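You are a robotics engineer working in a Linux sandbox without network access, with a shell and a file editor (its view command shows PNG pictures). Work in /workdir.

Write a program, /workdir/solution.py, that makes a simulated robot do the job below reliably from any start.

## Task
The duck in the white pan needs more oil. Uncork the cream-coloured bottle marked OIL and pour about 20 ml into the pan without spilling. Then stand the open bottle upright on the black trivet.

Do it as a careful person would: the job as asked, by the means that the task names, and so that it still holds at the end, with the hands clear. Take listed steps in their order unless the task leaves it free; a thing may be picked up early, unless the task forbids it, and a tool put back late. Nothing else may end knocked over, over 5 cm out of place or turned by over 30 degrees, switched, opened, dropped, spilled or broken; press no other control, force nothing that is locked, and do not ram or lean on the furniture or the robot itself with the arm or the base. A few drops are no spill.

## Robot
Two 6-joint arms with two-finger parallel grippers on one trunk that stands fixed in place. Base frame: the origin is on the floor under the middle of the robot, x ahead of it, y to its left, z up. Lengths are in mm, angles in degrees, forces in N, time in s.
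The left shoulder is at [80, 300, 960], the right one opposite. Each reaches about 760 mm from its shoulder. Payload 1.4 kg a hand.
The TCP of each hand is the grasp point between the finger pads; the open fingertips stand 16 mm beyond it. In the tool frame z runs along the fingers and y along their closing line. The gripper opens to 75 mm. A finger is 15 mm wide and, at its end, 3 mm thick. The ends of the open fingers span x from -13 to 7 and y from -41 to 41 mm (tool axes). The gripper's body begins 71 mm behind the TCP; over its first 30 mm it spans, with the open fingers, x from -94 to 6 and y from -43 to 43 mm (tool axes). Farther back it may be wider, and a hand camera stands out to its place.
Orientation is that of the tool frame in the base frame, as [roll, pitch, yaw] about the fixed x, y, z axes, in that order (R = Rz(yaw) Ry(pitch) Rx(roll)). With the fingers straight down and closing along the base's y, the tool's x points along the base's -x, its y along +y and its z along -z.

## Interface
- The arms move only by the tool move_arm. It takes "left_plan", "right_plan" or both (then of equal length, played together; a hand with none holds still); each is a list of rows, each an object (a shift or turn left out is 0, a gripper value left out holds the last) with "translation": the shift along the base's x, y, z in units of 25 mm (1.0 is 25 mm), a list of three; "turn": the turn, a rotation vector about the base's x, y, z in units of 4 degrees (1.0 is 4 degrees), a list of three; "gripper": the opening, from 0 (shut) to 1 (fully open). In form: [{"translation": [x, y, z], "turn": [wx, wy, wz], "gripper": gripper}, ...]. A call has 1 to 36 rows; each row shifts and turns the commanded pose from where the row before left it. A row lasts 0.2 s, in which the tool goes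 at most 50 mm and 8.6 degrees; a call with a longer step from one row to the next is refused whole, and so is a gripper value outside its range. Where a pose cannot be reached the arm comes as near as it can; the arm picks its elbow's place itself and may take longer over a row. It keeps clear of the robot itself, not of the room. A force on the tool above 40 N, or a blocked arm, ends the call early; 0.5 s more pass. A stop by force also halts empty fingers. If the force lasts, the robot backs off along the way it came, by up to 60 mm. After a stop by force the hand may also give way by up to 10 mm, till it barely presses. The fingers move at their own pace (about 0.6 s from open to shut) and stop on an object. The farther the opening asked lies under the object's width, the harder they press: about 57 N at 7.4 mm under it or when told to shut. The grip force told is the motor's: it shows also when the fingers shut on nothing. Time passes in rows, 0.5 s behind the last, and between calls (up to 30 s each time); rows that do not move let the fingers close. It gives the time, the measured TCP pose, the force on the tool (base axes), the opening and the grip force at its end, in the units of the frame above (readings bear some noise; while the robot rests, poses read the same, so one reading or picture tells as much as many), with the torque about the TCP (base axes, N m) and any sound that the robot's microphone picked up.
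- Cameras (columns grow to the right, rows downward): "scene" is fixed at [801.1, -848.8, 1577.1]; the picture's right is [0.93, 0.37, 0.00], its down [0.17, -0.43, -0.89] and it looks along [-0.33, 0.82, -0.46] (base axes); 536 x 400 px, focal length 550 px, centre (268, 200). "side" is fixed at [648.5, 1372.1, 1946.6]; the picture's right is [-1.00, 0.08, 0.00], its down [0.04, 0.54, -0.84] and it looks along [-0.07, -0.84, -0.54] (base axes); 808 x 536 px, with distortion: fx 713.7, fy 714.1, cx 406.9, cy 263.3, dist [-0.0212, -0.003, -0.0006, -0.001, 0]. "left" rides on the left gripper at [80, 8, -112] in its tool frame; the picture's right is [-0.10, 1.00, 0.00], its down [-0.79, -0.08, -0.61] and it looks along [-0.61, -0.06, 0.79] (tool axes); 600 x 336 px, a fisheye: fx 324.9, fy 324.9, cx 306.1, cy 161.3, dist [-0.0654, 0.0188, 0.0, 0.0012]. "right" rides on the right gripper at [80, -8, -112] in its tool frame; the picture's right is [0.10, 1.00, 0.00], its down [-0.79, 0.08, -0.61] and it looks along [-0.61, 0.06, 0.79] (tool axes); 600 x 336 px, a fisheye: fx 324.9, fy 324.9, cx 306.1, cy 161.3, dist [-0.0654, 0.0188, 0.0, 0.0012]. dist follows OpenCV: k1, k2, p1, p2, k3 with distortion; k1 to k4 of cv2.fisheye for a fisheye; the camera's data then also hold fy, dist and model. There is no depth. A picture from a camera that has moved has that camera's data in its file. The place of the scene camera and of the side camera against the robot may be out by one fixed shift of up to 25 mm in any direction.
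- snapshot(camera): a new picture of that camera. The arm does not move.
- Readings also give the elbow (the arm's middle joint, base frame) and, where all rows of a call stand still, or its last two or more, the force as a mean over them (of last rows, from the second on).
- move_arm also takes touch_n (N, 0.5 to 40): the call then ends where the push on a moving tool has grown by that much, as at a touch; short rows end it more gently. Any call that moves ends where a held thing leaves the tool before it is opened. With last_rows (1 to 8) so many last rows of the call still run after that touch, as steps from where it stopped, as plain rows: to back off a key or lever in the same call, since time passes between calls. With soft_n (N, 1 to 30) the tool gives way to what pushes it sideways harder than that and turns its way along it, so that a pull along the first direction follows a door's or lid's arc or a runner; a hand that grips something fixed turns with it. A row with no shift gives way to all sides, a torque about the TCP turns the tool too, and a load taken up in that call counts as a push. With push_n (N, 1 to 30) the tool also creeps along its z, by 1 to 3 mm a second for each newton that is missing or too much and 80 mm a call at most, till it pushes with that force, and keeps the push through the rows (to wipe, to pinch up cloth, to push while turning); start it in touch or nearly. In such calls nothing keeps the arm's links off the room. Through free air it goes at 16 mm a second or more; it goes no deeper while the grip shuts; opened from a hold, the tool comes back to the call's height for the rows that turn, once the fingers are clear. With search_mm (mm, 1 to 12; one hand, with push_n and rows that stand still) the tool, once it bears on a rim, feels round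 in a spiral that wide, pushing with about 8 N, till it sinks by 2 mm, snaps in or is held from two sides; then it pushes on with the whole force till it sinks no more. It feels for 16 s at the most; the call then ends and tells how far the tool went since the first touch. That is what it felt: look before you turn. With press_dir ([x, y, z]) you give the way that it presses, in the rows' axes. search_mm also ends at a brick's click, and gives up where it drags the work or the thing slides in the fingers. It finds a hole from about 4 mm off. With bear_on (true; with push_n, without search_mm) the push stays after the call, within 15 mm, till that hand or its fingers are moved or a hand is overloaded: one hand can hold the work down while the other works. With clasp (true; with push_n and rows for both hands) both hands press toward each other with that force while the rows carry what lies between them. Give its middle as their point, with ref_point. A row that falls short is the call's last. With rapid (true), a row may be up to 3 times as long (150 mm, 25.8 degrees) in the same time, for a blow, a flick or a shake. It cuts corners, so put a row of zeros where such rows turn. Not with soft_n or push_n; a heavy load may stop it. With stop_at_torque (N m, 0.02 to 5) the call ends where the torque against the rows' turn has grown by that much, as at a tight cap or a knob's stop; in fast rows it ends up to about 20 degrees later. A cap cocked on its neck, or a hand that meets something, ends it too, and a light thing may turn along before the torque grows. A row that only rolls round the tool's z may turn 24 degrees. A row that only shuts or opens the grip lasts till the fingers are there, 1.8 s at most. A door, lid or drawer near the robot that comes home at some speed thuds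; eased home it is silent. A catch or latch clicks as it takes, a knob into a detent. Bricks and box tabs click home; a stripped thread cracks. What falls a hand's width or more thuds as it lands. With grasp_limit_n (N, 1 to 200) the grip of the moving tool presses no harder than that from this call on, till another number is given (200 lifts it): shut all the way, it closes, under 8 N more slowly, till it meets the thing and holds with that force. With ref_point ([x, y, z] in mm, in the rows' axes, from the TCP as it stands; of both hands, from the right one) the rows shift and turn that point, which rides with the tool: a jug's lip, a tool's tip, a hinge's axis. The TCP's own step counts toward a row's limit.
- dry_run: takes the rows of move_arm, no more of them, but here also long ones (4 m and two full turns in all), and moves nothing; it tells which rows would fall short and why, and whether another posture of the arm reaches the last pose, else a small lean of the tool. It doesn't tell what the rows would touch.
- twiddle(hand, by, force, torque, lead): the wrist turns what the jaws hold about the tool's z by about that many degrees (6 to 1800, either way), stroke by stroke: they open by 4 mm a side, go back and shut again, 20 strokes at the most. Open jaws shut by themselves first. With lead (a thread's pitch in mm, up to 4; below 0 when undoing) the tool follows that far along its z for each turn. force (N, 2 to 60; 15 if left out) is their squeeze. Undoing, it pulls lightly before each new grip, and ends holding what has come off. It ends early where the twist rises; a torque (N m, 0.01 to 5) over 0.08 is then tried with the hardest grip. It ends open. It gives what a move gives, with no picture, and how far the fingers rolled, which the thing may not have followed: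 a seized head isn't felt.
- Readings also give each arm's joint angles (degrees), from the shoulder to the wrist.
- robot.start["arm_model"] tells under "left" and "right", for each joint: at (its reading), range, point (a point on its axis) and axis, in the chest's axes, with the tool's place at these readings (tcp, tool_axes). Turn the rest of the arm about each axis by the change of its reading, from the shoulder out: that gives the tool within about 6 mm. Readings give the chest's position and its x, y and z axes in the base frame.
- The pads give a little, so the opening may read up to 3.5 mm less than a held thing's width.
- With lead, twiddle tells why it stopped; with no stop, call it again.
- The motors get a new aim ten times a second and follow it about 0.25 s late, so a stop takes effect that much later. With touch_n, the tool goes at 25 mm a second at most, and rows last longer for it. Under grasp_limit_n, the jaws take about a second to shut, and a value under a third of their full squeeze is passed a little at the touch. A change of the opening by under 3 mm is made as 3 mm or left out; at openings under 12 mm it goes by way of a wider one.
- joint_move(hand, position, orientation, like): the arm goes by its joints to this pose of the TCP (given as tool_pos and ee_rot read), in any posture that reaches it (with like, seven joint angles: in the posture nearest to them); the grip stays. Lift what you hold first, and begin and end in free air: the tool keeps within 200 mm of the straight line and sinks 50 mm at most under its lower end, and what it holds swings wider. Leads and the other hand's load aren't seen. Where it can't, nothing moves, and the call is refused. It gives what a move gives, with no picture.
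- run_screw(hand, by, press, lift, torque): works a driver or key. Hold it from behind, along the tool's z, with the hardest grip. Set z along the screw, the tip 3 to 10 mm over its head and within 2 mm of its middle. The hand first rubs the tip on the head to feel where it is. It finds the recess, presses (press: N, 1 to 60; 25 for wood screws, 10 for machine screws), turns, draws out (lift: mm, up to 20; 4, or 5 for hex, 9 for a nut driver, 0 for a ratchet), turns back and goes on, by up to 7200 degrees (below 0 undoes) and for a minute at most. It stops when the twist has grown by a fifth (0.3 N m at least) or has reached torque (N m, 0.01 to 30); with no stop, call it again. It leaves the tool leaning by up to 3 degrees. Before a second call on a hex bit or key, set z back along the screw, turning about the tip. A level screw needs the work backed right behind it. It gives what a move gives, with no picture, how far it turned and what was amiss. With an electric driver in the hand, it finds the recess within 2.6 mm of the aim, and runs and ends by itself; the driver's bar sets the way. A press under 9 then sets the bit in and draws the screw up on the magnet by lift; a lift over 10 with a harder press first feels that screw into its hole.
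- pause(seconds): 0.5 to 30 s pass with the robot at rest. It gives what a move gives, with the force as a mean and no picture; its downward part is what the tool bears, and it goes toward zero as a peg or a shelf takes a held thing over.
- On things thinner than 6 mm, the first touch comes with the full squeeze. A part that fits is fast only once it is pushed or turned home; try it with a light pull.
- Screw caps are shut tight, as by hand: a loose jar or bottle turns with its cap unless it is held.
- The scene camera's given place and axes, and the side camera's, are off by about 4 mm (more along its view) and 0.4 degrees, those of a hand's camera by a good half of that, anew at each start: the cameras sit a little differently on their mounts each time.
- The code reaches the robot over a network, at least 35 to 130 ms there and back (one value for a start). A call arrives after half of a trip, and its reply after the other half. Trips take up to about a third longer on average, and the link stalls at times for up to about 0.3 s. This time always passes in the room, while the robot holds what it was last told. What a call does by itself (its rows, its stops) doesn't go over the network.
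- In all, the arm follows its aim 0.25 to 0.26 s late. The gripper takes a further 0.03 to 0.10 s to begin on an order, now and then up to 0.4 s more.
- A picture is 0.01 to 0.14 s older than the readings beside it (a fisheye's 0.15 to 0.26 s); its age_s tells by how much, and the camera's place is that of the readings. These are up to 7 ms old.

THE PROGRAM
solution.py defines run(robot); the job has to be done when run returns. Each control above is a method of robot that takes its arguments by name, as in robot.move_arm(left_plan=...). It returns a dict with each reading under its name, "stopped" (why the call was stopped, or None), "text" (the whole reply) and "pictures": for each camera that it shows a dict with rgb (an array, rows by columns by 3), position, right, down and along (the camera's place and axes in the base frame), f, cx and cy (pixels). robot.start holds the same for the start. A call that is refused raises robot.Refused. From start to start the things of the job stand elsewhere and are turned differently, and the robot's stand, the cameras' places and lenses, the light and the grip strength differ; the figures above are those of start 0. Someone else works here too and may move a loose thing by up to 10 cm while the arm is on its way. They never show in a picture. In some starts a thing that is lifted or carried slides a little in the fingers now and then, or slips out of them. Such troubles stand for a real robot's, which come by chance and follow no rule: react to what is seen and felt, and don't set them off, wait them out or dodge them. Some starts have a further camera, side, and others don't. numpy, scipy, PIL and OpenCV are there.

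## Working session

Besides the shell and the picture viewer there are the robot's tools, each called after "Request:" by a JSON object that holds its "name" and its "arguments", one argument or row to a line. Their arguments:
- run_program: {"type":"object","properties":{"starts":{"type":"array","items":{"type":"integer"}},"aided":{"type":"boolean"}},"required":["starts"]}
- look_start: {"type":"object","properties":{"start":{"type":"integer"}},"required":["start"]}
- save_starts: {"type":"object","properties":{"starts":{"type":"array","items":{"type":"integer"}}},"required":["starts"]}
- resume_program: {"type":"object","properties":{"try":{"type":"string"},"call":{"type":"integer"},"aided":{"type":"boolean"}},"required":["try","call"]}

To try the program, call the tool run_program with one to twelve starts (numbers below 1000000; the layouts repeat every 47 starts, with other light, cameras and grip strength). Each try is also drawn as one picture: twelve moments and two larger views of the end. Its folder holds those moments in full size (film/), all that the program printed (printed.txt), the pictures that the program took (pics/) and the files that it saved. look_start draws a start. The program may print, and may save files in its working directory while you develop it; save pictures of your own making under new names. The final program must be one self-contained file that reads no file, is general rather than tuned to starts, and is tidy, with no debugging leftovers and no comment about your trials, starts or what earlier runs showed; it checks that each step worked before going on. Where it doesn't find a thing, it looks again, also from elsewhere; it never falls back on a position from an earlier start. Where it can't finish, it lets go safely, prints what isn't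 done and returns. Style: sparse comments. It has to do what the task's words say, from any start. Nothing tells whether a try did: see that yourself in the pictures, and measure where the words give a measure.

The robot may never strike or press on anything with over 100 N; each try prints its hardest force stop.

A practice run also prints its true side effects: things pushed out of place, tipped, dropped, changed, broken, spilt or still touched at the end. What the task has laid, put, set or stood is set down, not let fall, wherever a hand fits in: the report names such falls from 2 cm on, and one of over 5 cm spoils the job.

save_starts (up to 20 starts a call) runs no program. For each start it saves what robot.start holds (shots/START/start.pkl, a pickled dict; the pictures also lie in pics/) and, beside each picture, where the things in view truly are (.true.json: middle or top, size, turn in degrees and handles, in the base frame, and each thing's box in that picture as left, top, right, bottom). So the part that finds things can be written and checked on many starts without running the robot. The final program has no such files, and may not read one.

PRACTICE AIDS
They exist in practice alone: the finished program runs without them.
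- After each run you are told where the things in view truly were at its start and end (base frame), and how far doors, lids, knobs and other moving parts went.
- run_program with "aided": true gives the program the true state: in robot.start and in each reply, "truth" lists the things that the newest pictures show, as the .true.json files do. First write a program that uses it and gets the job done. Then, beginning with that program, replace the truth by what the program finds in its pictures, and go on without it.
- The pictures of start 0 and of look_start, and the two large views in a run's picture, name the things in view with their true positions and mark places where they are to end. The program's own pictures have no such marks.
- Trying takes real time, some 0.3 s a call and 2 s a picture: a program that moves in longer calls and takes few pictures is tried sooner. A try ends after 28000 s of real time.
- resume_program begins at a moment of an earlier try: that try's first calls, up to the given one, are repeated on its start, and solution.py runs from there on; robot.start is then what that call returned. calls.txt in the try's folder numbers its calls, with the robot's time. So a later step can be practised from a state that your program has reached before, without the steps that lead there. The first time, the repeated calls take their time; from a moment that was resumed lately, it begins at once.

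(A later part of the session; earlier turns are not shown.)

```bash
cd /workdir && wc -l parts/* && cat parts/4_job.py
```

```text
  155 parts/1_geo.py
  384 parts/2_vision.py
   98 parts/3_motion.py
  506 parts/4_job.py
 1143 total
# ---------------------------------------------------------------- the job

class Job:
    """The right hand holds the bottle; the left draws the cork and lends its camera."""

    def __init__(self, robot):
        self.arms = Arms(robot)
        self.cameras = [name for name in robot.start["pictures"] if name not in self.arms.chain]
        self.trivet = self.pan = None
        self.rim = None  # the middle of the pan's rim in the right arm's readings
        self.held = None  # the bottle's pose in the right hand
        self.cork = None  # the corked bottle's pose in the left hand
        self.stance = None  # the bottle's pose as the right arm read it while it stood on the counter
        self.skew = 0.0  # how much farther the right hand is rolled than it reads
        self.open = self.poured = False

    def vantage(self, hand, place, back, height=1110):
        """A pose from which the hand's camera looks down on a place."""
        chain = self.arms.chain[hand]
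        outward = 1 if hand == "right" else -1
        headings = bearing(place - chain.shoulder) + outward * np.array([0, 15, 30, 45])
        poses = [(place * [1, 1, 0] - back * level(heading) + height * UP, hand_axes(heading, pitch))
                 for pitch in (58, 54, 50, 44) for heading in headings]
        return next((pose for pose in poses if chain.margin(pose) > 9), poses[-4])

    def survey(self):
        """Note where the fixed cameras see the trivet and the pan; gives the places where they see the bottle."""
        views = [self.arms.look(name) for name in self.cameras]
        trivets = [place for score, place in map(find_trivet, views) if score > 0.6]
        pans = [place for score, place in map(find_pan, views) if score > 0.7]
        self.trivet = np.mean(trivets, 0) if trivets else self.trivet
        self.pan = np.mean(pans, 0) if pans else self.pan
        return [pose[0] for score, pose in sorted(map(search_bottle, views), key=lambda found: -found[0]) if score > 0.3]

    def home_in(self, hand, bottle, aim, measure, tolerance):
        """Move to aim(bottle) and look, till the hand is where it should be; gives the bottle as last seen."""
        for attempt in range(4):
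            self.arms.go(0.6, True, **{hand: aim(bottle)})
            score, bottle = measure(self.arms.look(hand), bottle)
            if score < 0.4:
                break
            if np.linalg.norm(aim(bottle)[0] - self.arms.pose(hand)[0]) < tolerance + 1.5 * attempt:
                return bottle
        return None

    # ------------------------------------------------------------ taking and setting down the bottle

    def find_bottle(self):
        arms = self.arms
        elsewhere = [(np.array([470, y, 0]), 1160) for y in (-150, 50, -350)]
        for place, height in [(place, 1110) for place in self.survey()] + elsewhere:
            for _ in range(3):
                arms.swing(right=self.vantage("right", place, 150, height))
                score, bottle = search_bottle(arms.look("right"))
                if score < 0.33:
                    break
                if apart(bottle[0], place) < 50 and height == 1110:
                    return bottle
                place, height = bottle[0], 1110
        raise Trouble("the bottle was not found")

    def take_bottle(self):
        for _ in range(5):
            place, axes = self.find_bottle()
            yaw = bearing(axes[:, 0])
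            bottle = place, rotation(yaw * UP)
            if self.grasp(bottle, max(yaw + np.arange(0, 360, 90), key=lambda heading: self.ease(bottle, heading))):
                return
        raise Trouble("the bottle could not be taken")

    def ease(self, bottle, heading):
        chain = self.arms.chain["right"]
        if level(heading) @ unit(bottle[0] - chain.shoulder) < 0.3:
            return -100
        over_trivet = self.trivet is not None and apart(bottle[0] - 130 * level(heading), self.trivet) < TRIVET_RADIUS + 35
        return chain.margin(*(approach(bottle, heading, stage) for stage in (OVER, BEFORE, NEAR, GRIP))) - 20 * over_trivet

    def sight(self, view, guess):
        return measure_open(view, guess) if self.open else measure_corked(view, guess, 50, (0, 90), 4)

    def grasp(self, bottle, heading):
        arms = self.arms
        arms.go(right=approach(bottle, heading, OVER))
        if self.sight(arms.look("right"), bottle)[0] < 0.4:
            return False
        seen = self.home_in("right", bottle, lambda seen: approach(seen, heading, BEFORE), self.sight, 15)
        if seen is None:
            arms.go(0.6, right=approach(bottle, heading, OVER))
            return False
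        arms.go(0.6, True, right=approach(seen, heading, NEAR))
        return self.pick_up(seen, heading)

    def pick_up(self, bottle, heading):
        """With the open hand at the standing bottle: grip and lift it, or else withdraw."""
        arms = self.arms
        seen = self.home_in("right", bottle, lambda seen: approach(seen, heading, GRIP),
                            lambda view, guess: measure_close(view, BOTTLE, guess), 4)
        if seen and 39 < arms.grip("right", 0) < 52:
            self.held = inverse(hold(*GRIP, 90 * (arms.gap("right") > 45.7)))
            self.check_hold()
            self.stance = self.bottle()
            self.skew = np.degrees((UP - self.stance[1][:, 2]) @ arms.pose("right")[1][:, 1])
            with suppress(Stopped):
                arms.play({"right": arms.strain("right", UP)}, [0, BOTTLE_WEIGHT])
                arms.shift(0.5, right=(90 * UP, np.zeros(3)))
                if self.holding():
                    return True
            self.lower_bottle()
            self.held = None
        arms.grip("right", 75)
        self.withdraw(seen or bottle, heading)
        return False

    def withdraw(self, bottle, heading):
        for stage in (NEAR, BEFORE, OVER):
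            place, axes = approach(bottle, heading, stage)
            self.arms.go(0.6, right=(np.r_[place[:2], max(place[2], self.arms.pose("right")[0][2])], axes))

    def holding(self, width=37):
        """Whether the right hand has the bottle by its body, or by any part over the given width."""
        return self.held is not None and self.arms.gap("right") > width

    def check_hold(self):
        """See how the bottle sits in the hand."""
        if not self.holding(15):
            raise Trouble("the bottle has slipped out of the hand")
        if not self.holding():
            self.held = compose(self.held, ((inverse(self.held)[0][2] - NECK_HEIGHT) * UP, np.eye(3)))
        score, held = measure_held(self.arms.look("right"), self.held)
        if score > 0.35:
            self.held = held

    def held_well(self, slide):
        """Whether it has slid no more than this, and the oil will miss the lower finger and be seen."""
        self.check_hold()
        x, _, z = self.held[0] + LIP_HEIGHT * self.held[1][:, 2]
        return inverse(self.held)[0][2] < GRIP[1] + slide and 0.93 * z - x > 40 and 80 - x < 1.51 * (z + 112)

    def secure(self, slide=10):
        """Take the bottle, or grip it anew if it sits badly."""
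        if not self.holding(15):
            self.arms.grip("right", 75)
            self.take_bottle()
        elif not self.held_well(slide):
            self.regrip()

    def regrip(self):
        bottle, heading = self.stand_on_counter()
        if not self.pick_up(bottle, heading):
            self.take_again(bottle, heading)

    def take_again(self, bottle, heading):
        if not any(self.grasp(bottle, heading) for _ in range(4)):
            raise Trouble("the bottle could not be gripped anew")

    def bottle(self):
        return compose(self.arms.pose("right"), self.held)

    def upright(self, heading):
        """The axes that the right arm reads for the truly upright bottle, with the hand at this heading."""
        return rotation((heading - bearing(self.stance[1] @ self.held[1][2])) * UP) @ self.stance[1]

    def over(self, foot, height):
        """The hand's pose with the bottle upright, this high over a place."""
        heading, sag = bearing(foot - self.arms.chain["right"].shoulder), self.stance[0][2] - COUNTER_Z
        return compose((foot + (sag + height) * UP, self.upright(heading)), inverse(self.held))

    def lower_bottle(self):
        if self.holding(15):
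            with suppress(Stopped):
                self.arms.lower("right", 130)

    def release_bottle(self):
        """Let go of the bottle that stands; gives its pose and the hand's heading."""
        arms = self.arms
        arms.play({"right": arms.strain("right", -UP)}, [0, 0.4 * BOTTLE_WEIGHT])
        heading = bearing(arms.pose("right")[1][:, 2])
        bottle, self.held = (self.bottle()[0], self.upright(heading)), None
        arms.grip("right", 75)
        return bottle, heading

    def stand_on_counter(self):
        foot = np.r_[self.stance[0][:2], COUNTER_Z]
        if self.trivet is not None:
            foot[1] = min(foot[1], self.trivet[1] - 2 * TRIVET_RADIUS)
        self.arms.go(0.8, right=self.over(foot, 110))
        with suppress(Stopped):
            self.arms.go(0.6, True, right=self.over(foot, 25))
        self.lower_bottle()
        return self.release_bottle()

    # ------------------------------------------------------------ the cork

    def uncork(self):
        arms = self.arms
        low = {hand: arms.pose(hand) for hand in arms.chain if arms.pose(hand)[0][2] < 1000}
        if low:
            arms.go(**{hand: (place * [1, 1, 0] + 1030 * UP, axes) for hand, (place, axes) in low.items()})
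        station = np.array([400.0, -90, 1178]), rotation(29 * level(235))  # where both arms pull with little friction
        for deeper in (0, 2, 0, 4, -2, 2):
            self.secure()
            with suppress(Stopped):
                arms.go(1, True, right=compose(station, hold(GRIP[0], GRIP[1] - CORK_HEIGHT, GRIP[2], 94)))
            if not self.holding():
                continue
            self.open = self.pinch(deeper) and self.pull()
            if self.open:
                return self.put_cork_down()
            self.release_cork()
        raise Trouble("the cork could not be drawn")

    def pinch(self, deeper):
        """Take hold of the cork, with the left hand squarely opposite the right."""
        arms, bottle = self.arms, self.bottle()
        opposite = bearing(self.held[1][2]) + 180

        def aim(back):
            grip = hold(PINCH[0] - deeper + back, PINCH[1] + back / 8 - deeper / 2, PINCH[2], opposite)
            return lambda bottle: compose(bottle, grip)

        arms.swing(left=aim(150)(bottle))
        bottle = self.home_in("left", bottle, aim(80), lambda view, guess: measure_corked(view, guess, 60), 12)
        bottle = bottle and self.home_in("left", bottle, aim(25), lambda view, guess: measure_close(view, CORKED, guess), 5)
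        if not bottle:
            return False
        target = aim(0)(bottle)
        for tolerance in (3, 4, 5):
            arms.go(0.5, True, left=target)
            if np.linalg.norm(arms.pose("left")[0] - target[0]) < tolerance:
                self.cork = compose(inverse(arms.pose("left")), bottle)
                return 20 < arms.grip("left", 0) < 30
        return False

    def pull(self):
        """Tug the hands apart, harder each time, in such a way that the soft wrists stay as they are."""
        arms, slack, taut = self.arms, 4, False
        axis = compose(arms.pose("left"), self.cork)[1][:, 2]
        start = {hand: arms.pose(hand)[0] for hand in arms.chain}
        strains = {"left": arms.strain("left", axis), "right": arms.strain("right", -self.bottle()[1][:, 2])}
        # Both hands also rise with the pull, so that the bottle's recoil stays clear of the counter.
        paths = {hand: lambda n, strain=strain: (strain(n)[0] + n * UP, strain(n)[1]) for hand, strain in strains.items()}
        for force in range(10, 47, 2):
            rise = np.linspace(slack, force, np.clip(force // 4, 5, 7))
            try:
                if not taut:
                    arms.play(paths, [0, slack / 2, slack])
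                arms.play(paths, np.r_[rise, force, rise[::-1]], rapid=force > 34)
                taut = True
            except Stopped:
                taut = False
            left, right = (arms.pose(hand)[0] - start[hand] for hand in ("left", "right"))
            gripping = arms.gap("left") > 18 and self.holding()
            if "pop" in arms.reading["text"] or gripping and (left - right) @ axis > 30:
                return True
            if not gripping:
                break
            if not taut:
                arms.shift(0.5, **dict.fromkeys(start, (-(left + right) / 2, np.zeros(3))))
        if taut:
            arms.play(paths, [slack, slack / 2, 0])
        return False

    def release_cork(self):
        self.cork = None
        self.arms.grip("left", 75)
        self.arms.shift(0.6, left=(40 * UP - 80 * self.arms.pose("left")[1][:, 2], np.zeros(3)))

    def put_cork_down(self):
        """Stand the cork on a bare spot of the counter, left of the trivet."""
        arms = self.arms
        if self.holding():
            arms.go(0.7, right=(np.array([430.0, -190, 1085]), hand_axes(40, GRIP[2])))
        with suppress(Stopped):
            anchor = self.stance[0] * [1, 1, 0] + [0, 200, TRIVET_Z] if self.trivet is None else self.trivet
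            arms.swing(left=self.vantage("left", anchor + [20, 170, 0], 180))
            view = arms.look("left")
            score, seen = find_trivet(view, self.trivet)
            if score > 0.6:
                anchor = self.trivet = seen
            spots = [anchor + [x, y, COUNTER_Z - TRIVET_Z] for y in (200, 240, 280) for x in (10, 40, 70)]
            spot = min(spots, key=lambda spot: max(clutter(view, spot), 0.03))
            spot[2] = max(COUNTER_Z, spot[2])
            axes = hand_axes(bearing(spot - arms.chain["left"].shoulder), PINCH[2] + 2)
            arms.go(left=(spot + 120 * UP, axes))
            arms.go(0.5, True, left=(spot + 68 * UP, axes))
            if arms.gap("left") > 18:
                arms.lower("left", 110)
        if arms.gap("left") < 18:
            print("The cork has slipped out of the hand.")
        self.cork = None
        arms.grip("left", 60)
        arms.shift(0.5, left=(80 * UP - 30 * arms.pose("left")[1][:, 2], np.zeros(3)))
        arms.grip("left", 75)

    # ------------------------------------------------------------ pouring

    def find_pan(self):
        """Look for the pan with the fixed cameras and, while its place is unknown, with the left hand's."""
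        arms = self.arms
        pans = [place for score, place in (find_pan(arms.look(name)) for name in self.cameras) if score > 0.45]
        if pans and (self.pan is None or min(apart(place, self.pan) for place in pans) > 30):
            self.pan = np.mean(pans, 0)
        for y in (-100, -300, 100):
            if self.pan is None:
                arms.swing(left=self.vantage("left", np.array([800, y, 0]), 580, 1180))
                score, place = find_pan(arms.look("left"))
                self.pan = np.r_[place[:2], PAN_RIM_Z] if score > 0.55 else None
        if self.pan is None:
            raise Trouble("the pan was not found")
        self.rim = self.pan + (self.stance[0][2] - COUNTER_Z) * UP

    def over_pan(self, tilt, spot):
        """The hand's pose with the tilted bottle at a spot's height over the rim and its lip, once level, over that spot."""
        spot, tipped = self.rim + spot, np.radians(min(tilt, FIRST_TILT))
        z = spot[2] + 25 * np.sin(tipped) + self.held[0][0] * np.cos(tipped)
        shoulder = self.arms.chain["right"].shoulder * [1, 1, 0]
        heading, pitch = bearing(spot - shoulder), GRIP[2] - 4
        reach = min(apart(spot, shoulder), 728 - max(z - 1050, 0))  # a stretched arm is unsteady
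        lip = hand_axes(heading - 8, pitch, -90) @ (self.held[0] + LIP_HEIGHT * self.held[1][:, 2])
        return shoulder + reach * level(heading) - lip * [1, 1, 0] + z * UP, hand_axes(heading - 8, pitch, self.skew - tilt)

    def tilt(self):
        return lean(self.bottle()[1][:, 2]) + self.skew

    def roll(self, angle):
        arms = self.arms
        place, axes = arms.pose("right")
        try:
            arms.play({"right": lambda s: (np.zeros(3), rotation(-s * axes[:, 2]))}, [0, angle, angle])
        except Stopped:  # the hand sags after a stop
            arms.go(0.5, right=(place, axes @ rotation(-angle * UP)))
            arms.wait(1)

    def watch(self, before=None):
        """How much stirs under the lip, whether the pan has got more oil since a picture before, and the last picture."""
        views = []
        for _ in range(5):
            views.append(self.arms.look("right"))
            time.sleep(0.05)
        wetter = before is not None and yellowing(before, views[-1], self.rim) > 0.06
        return np.median(flicker(views, self.bottle())), wetter, views[-1]

    def pour(self):
        self.find_trivet()
        for slide in (10, 14, 14, 18, 18, 18):
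            with suppress(Stopped):
                self.secure(slide)
                self.tip_over_pan(slide)
                if not self.poured:
                    self.regrip()
            if self.poured:
                return
        raise Trouble("the bottle could not be held steady over the pan")

    def tip_over_pan(self, slide):
        arms = self.arms
        self.find_pan()
        arms.go(0.8, right=self.over_pan(0, NEAR_SIDE + 10 * UP))
        if not self.held_well(slide):
            return
        self.find_pan()
        arms.go(0.6, right=self.over_pan(0, NEAR_SIDE))
        spot = NEAR_SIDE
        try:
            arms.follow({"right": lambda s: self.over_pan(FIRST_TILT * s, NEAR_SIDE)}, 0.6, 2)
            if not self.held_well(slide):
                return
            score, rim = measure_rim(arms.look("right"), self.rim)
            self.rim, spot = rim if score > 0.35 else self.rim, BARE_SPOT
            for above in (15, 6, 0):  # coming from above, the joints' friction helps to carry the arm
                place, axes = self.over_pan(FIRST_TILT, spot + above * UP)
                shift, turn = difference(arms.pose("right"), (place, axes))
                arms.shift(0.4, 1, right=(shift - np.clip(shift[2], 0, 8) * UP, turn))
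            if self.held_well(slide):
                self.dose()
        finally:
            top, up_first = self.tilt(), np.array([3, 3, 0.8])
            arms.follow({"right": lambda s: self.over_pan(top * (1 - s), spot + (ASIDE - spot) * s ** up_first)}, 1, 0)

    def dose(self):
        """Tip the bottle little by little till oil shows, then to the angle beyond the first drops that lets out the dose."""
        arms, first = self.arms, None
        stir, _, view = self.watch()
        stirs = [stir]
        while self.tilt() < 105:
            self.roll(0.5)
            stir, wetter, view = self.watch(view)
            stream, dripped = np.clip(3 * np.median(stirs), 10, 14), first is not None
            stirs.append(stir)
            if not (wetter or stir > stream):
                first = None
            elif not dripped:
                first = self.tilt()
            if wetter or dripped and stir > stream:
                full = first + DOSE_TILT * arms.gap("right")
                self.roll(full - self.tilt())
                end = arms.reading["t"] + DOSE_TIME
                if full - self.tilt() > 0.7:
                    self.roll(full - self.tilt())
                stir, wetter, view = self.watch(view)
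                if wetter or stir > stream:
                    self.poured = True
                    arms.wait(0.5)
                    return time.sleep(max(0, end - arms.reading["t"]))
                first = None
        raise Trouble("no oil came")

    # ------------------------------------------------------------ the trivet

    def find_trivet(self):
        """Look at the trivet with the left hand's camera, going elsewhere if it is not in view."""
        arms = self.arms
        known = [] if self.trivet is None else [self.trivet]
        for place in known + [np.array([450, y, TRIVET_Z]) for y in (150, 0, 300, -150)]:
            for _ in range(2):
                pose = self.vantage("left", place + [0, 50, 0], 180)
                if np.linalg.norm(arms.pose("left")[0] - pose[0]) > 40:
                    arms.swing(left=pose)
                score, seen = find_trivet(arms.look("left"), place)
                if score < 0.6:
                    break
                if apart(seen, place) < 60:
                    self.trivet = seen
                    return
                place = seen
        raise Trouble("the trivet was not found")

    def miss(self, bottle, camera="left"):
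        """The level way from the bottle's foot to the trivet's middle, and the bottle, each if the camera sees it."""
        view = self.arms.look(camera)
        found, trivet = find_trivet(view, self.trivet)
        score, seen = measure_open(view, bottle)
        seen = seen if score > 0.3 else None
        return (trivet - (seen or bottle)[0]) * [1, 1, 0] if found > 0.5 else None, seen

    def land(self):
        """Bring the bottle down on the trivet; gives whether it may be let go."""
        arms = self.arms
        outward = (self.trivet - arms.chain["right"].shoulder) * [1, 1, 0]
        short = unit(outward) * np.clip(np.linalg.norm(outward) - 660, 0, 40)  # the arm's reach ends there
        foot = np.r_[self.trivet[:2], TRIVET_Z] - short
        arms.go(right=self.over(foot, 100))
        self.check_hold()
        for _ in range(3):
            with suppress(Trouble):
                arms.go(0.6, True, right=self.over(foot, 25))
            if not self.holding():
                self.lower_bottle()
                return True
            miss, _ = self.miss(self.bottle())
            if miss is None or np.linalg.norm(miss) > 80:
                break
            if np.linalg.norm(miss - short) < 30:
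                self.lower_bottle()
                miss, _ = self.miss(self.bottle())
                if miss is None or np.linalg.norm(miss) < 50 or not self.holding():
                    return True
                break
            foot = foot + miss - short
        arms.go(0.6, right=self.over(foot, 100))
        arms.go(right=self.over(foot - [0, 220, 0], 100))
        return False

    def stand_on_trivet(self):
        for _ in range(4):
            self.check_hold()
            self.find_trivet()
            try:
                if not self.land():
                    continue
            except Stopped:
                continue
            bottle, heading = self.release_bottle()
            self.withdraw(bottle, heading)
            sights = [self.miss(bottle, camera) for camera in self.arms.chain]
            misses = [np.linalg.norm(miss) for miss, seen in sights if miss is not None and seen]
            if not misses:
                raise Trouble("the bottle is not seen standing on the trivet")
            if min(misses) < TRIVET_RADIUS - 30:
                return
            self.take_again(bottle, heading)
        raise Trouble("the bottle could not be brought onto the trivet")

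    def let_go(self):
        """Set down whatever the hands still hold."""
        if self.cork is not None:
            (self.put_cork_down if self.open else self.release_cork)()
        if self.holding(15):
            self.check_hold()
            self.withdraw(*self.stand_on_counter())


def run(robot):
    job = Job(robot)
    steps = [("uncork the bottle", job.uncork), ("pour the oil", job.pour),
             ("stand the bottle on the trivet", job.stand_on_trivet)]
    try:
        while steps:
            steps[0][1]()
            steps.pop(0)
    except (Trouble, robot.Refused) as trouble:
        print("Not done: %s (%s)." % (", ".join(name for name, _ in steps), trouble))
        try:
            job.let_go()
        except (Trouble, robot.Refused) as trouble:
            print("The hands could not be emptied (%s)." % trouble)
```

```bash
cd /workdir && ./build.sh && md5sum solution.py && cat parts/3_motion.py && sed -n 1,60p parts/1_geo.py && ls dev && ls runs/077_start1018 && ls runs/077_start1018/pics | wc -l && sed -n 150,175p runs/077_start1018/calls.txt | cut -c1-400
```

```text
4594d0bb85f4fca473b2e0b5569ad78b  solution.py
# ---------------------------------------------------------------- motion

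def steps_of(path, marks):
    poses = [path(mark) for mark in marks]
    return list(map(difference, poses, poses[1:]))


class Arms:
    """Moves by the measured pose, so that sag and friction are made up for."""

    def __init__(self, robot):
        self.robot, self.reading = robot, robot.start
        self.chain = {hand: Chain(robot.start, hand) for hand in ("left", "right")}
        self.mount = {hand: mount_error(View(robot.start["pictures"][hand], self.pose(hand), self.gap(hand)))
                      for hand in self.chain}

    def pose(self, hand):
        return (np.array(self.reading[hand + "_tool_pos"]),
                Rotation.from_euler("xyz", self.reading[hand + "_ee_rot"], degrees=True).as_matrix())

    def joints(self, hand):
        return np.array(self.reading[hand + "_joint angles"])[Chain.JOINTS]

    def gap(self, hand):
        return self.reading[hand + "_finger_gap"]

    def look(self, camera):
        picture = self.robot.snapshot(camera=camera)["pictures"][camera]
        if camera not in self.chain:
            return View(picture)
        picture["position"] = picture["position"] + self.pose(camera)[1] @ self.mount[camera]
        return View(picture, self.pose(camera), self.gap(camera))

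    def wait(self, seconds):
        self.reading = self.robot.pause(seconds=seconds)

    def play(self, paths, marks, **options):
        """Step the command along paths (hand: function from a mark to a pose), a row from mark to mark."""
        plans = {hand + "_plan": [{"translation": (shift / 25).tolist(), "turn": (turn / 4).tolist()}
                                  for shift, turn in steps_of(path, marks)] for hand, path in paths.items()}
        for first in range(0, len(marks) - 1, 36):
            self.reading = self.robot.move_arm(**{key: rows[first:first + 36] for key, rows in plans.items()}, **options)
            if self.reading["stopped"]:
                raise Stopped("a move was %s" % self.reading["stopped"])

    def follow(self, paths, pace, rest):
        """Play paths from 0 to 1 with a soft start and end."""
        size = 8 / pace * max(max(np.linalg.norm(shift) / 40, np.linalg.norm(turn) / 7)
                              for path in paths.values() for shift, turn in steps_of(path, np.linspace(0, 1, 9)))
        count = 1 if size < 0.35 else int(np.ceil(size + 1.5))
        shares = np.minimum(np.minimum(np.arange(1, count + 1), np.arange(count, 0, -1)), 2.5)
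        self.play(paths, np.r_[0, np.cumsum(shares) / shares.sum(), np.ones(rest)])

    def shift(self, pace=1.0, rest=0, **moves):
        """Shift and turn the commanded poses, hand=(shift, turn)."""
        self.follow({hand: lambda s, move=move: (s * move[0], rotation(s * move[1]))
                     for hand, move in moves.items()}, pace, rest)

    def go(self, pace=1.0, exact=False, **targets):
        """Move straight to the poses, hand=pose; with exact, correct what is left and come to rest."""
        for attempt in range(4 if exact else 1):
            errors = {hand: difference(self.pose(hand), target) for hand, target in targets.items()}
            if attempt and all(np.linalg.norm(shift) < 3 and np.linalg.norm(turn) < 1 for shift, turn in errors.values()):
                break
            self.shift(pace, rest=int(exact), **errors)
        if exact and any(np.linalg.norm(self.pose(hand)[0] - target[0]) > 15 for hand, target in targets.items()):
            raise Trouble("a hand did not get where it should")

    def swing(self, **targets):
        """Move to the poses by turning the joints evenly, which keeps them off their limits."""
        paths = {}
        for hand, target in targets.items():
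            chain, start, end = self.chain[hand], self.joints(hand), self.chain[hand].solve(target)
            if end is None:
                raise Trouble("a pose is out of reach")
            paths[hand] = lambda s, chain=chain, start=start, end=end: chain.forward(start + s * (end - start))[0]
        self.follow(paths, 1.0, 1)

    def strain(self, hand, force):
        return self.chain[hand].strain(self.joints(hand), force)

    def grip(self, hand, opening):
        self.reading = self.robot.move_arm(**{hand + "_plan": [{"gripper": opening / 75}, {"translation": [0, 0, 0]}]})
        return self.gap(hand)

    def lower(self, hand, depth):
        """Go down in small steps till the hand no longer follows."""
        start, axes = self.pose(hand)
        heights = [start[2]]
        while start[2] - heights[-1] < depth:
            shift, turn = difference(self.pose(hand), (start, axes))
            self.shift(**{hand: (np.r_[0.7 * shift[:2], -6], 0.7 * turn)})
            heights.append(self.pose(hand)[0][2])
            if len(heights) > 4 and heights[-4] - heights[-1] < 6:
                return
        raise Trouble("nothing was met on the way down")


"""Uncork the oil bottle, pour about 20 ml into the pan, stand the bottle on the trivet.

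Lengths are in mm and angles in degrees, in the base frame. A pose is (position, rotation matrix).
"""
import time
from contextlib import suppress
from functools import cached_property
from itertools import product

import cv2
import numpy as np
from scipy.ndimage import gaussian_filter, maximum_filter, minimum_filter
from scipy.spatial.transform import Rotation

UP = np.array([0.0, 0.0, 1.0])
COUNTER_Z = 900.0
TRIVET_Z, TRIVET_RADIUS = 918.0, 90.0
PAN_RIM_Z, PAN_RADIUS, PAN_DEPTH = 963.0, 150.0, 54.0
NECK_HEIGHT, LIP_HEIGHT, CORK_HEIGHT = 136.0, 152.0, 161.0  # over the bottle's foot
BOTTLE_WEIGHT = 3.0  # N
# Grips on the standing bottle: (TCP short of its axis, TCP over its foot, pitch of the fingers).
GRIP = 6.0, 87.0, 14.0  # as low as leaves the lip in view of the hand's camera
PINCH = 1.5, 167.5, 42.0  # on the cork, with the fingertips just over the lip
OVER, BEFORE, NEAR = (90, 205, 40), (62, 155, 31), (30, 114, 20)  # the way to GRIP
# From the middle of the pan's rim: where the hand's camera has the rim in view, where the oil falls beside
# the duck, and where the hand is out of the way of what spatters.
NEAR_SIDE, BARE_SPOT, ASIDE = np.array([[-70.0, -55, 50], [-28, -8, 40], [-200, -60, 120]])
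FIRST_TILT = 76.0  # no oil comes yet
# 20 ml run out at this tilt beyond the first drops (per mm of the gripped width) in this many seconds.
DOSE_TILT, DOSE_TIME = 0.1, 2.0


class Trouble(Exception):
    """A step of the job did not work."""


class Stopped(Trouble):
    """A move ended early."""


# ---------------------------------------------------------------- geometry

def unit(v):
    return v / (np.linalg.norm(v, axis=-1, keepdims=True) + 1e-12)


def rotation(vector):
    return Rotation.from_rotvec(vector, degrees=True).as_matrix()


def rotvec(matrix):
    return Rotation.from_matrix(matrix).as_rotvec(degrees=True)


def level(heading):
    return np.array([np.cos(np.radians(heading)), np.sin(np.radians(heading)), 0.0])


def bearing(v):
    return np.degrees(np.arctan2(v[1], v[0]))
base.py
bott.png
cam.py
corked.pkl
counter.py
crops.pkl
ducks.pkl
dump.py
exp.py
exp.sh
exp1.py
exp2.py
fits.py
fl.py
fs.py
held.pkl
held2.pkl
held_set.py
kin.py
layouts.npy
lib.py
mkc.py
mkh.py
mkp.py
mkprobe.py
mkw.py
mont.py
nopour.py
onset.py
opt.py
p_dump.py
p_onset.py
p_pull.py
parts_v1
parts_v2
parts_v3
parts_v4
parts_v5
parts_v6
parts_v7
parts_v8
pc
pour.sh
probe.py
quick.py
rim.py
rims.pkl
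rp
scan.py
scan2.py
scene0.png
scene1.png
sets.pkl
show.py
side0.png
skew.py
solution_036.py
solution_059.py
solution_077.py
stress.py
stress2.py
sum.sh
t1.py
t10.py
t11.py
t12.py
t13.py
t14.py
t15.py
t16.py
t17.py
t18.py
t19.py
t2.py
t20.py
t21.py
t22.py
t23.pkl
t23.py
t24.py
t25.py
t26.py
t27.py
t28.py
t29.pkl
t29.py
t3.py
t30.py
t31.py
t32.py
t33.py
t34.py
t35.py
t36.py
t37.py
t38.pkl
t38.py
t39.py
t4.py
t40.py
t41.py
t42.py
t43.py
t44.py
t45.py
t46.py
t47.py
t48.py
t49.py
t5.py
t50.py
t51.py
t52.py
t53.py
t54.py
t55.py
t56.py
t57.py
t58.py
t59.py
t6.py
t60.py
t61.py
t62.py
t63.py
t64.py
t65.py
t66.py
t67.pkl
t67.py
t68.py
t69.py
t7.py
t70.py
t71.py
t72.py
t73.py
t74.py
t75.py
t76.py
t77.py
t8.py
t9.py
table.py
trace.py
uncork_only.py
v.png
v1.png
v_prev.png
watch
z.py
z2.py
calls.txt
film
film.png
pics
printed.txt
solution.py
408
150 148.0 s snapshot
151 148.2 s snapshot
152 148.3 s snapshot
153 148.5 s snapshot
154 149.7 s move_arm
155 149.8 s snapshot
156 150.0 s snapshot
157 150.1 s snapshot
158 150.3 s snapshot
159 150.4 s snapshot
160 151.6 s move_arm
161 151.7 s snapshot
162 151.9 s snapshot
163 152.1 s snapshot
164 152.2 s snapshot
165 152.3 s snapshot
166 153.6 s move_arm
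167 153.7 s snapshot
168 153.8 s snapshot
169 154.0 s snapshot
170 154.1 s snapshot
171 154.3 s snapshot
172 155.5 s move_arm
173 155.6 s snapshot
174 155.8 s snapshot
175 155.9 s snapshot
```

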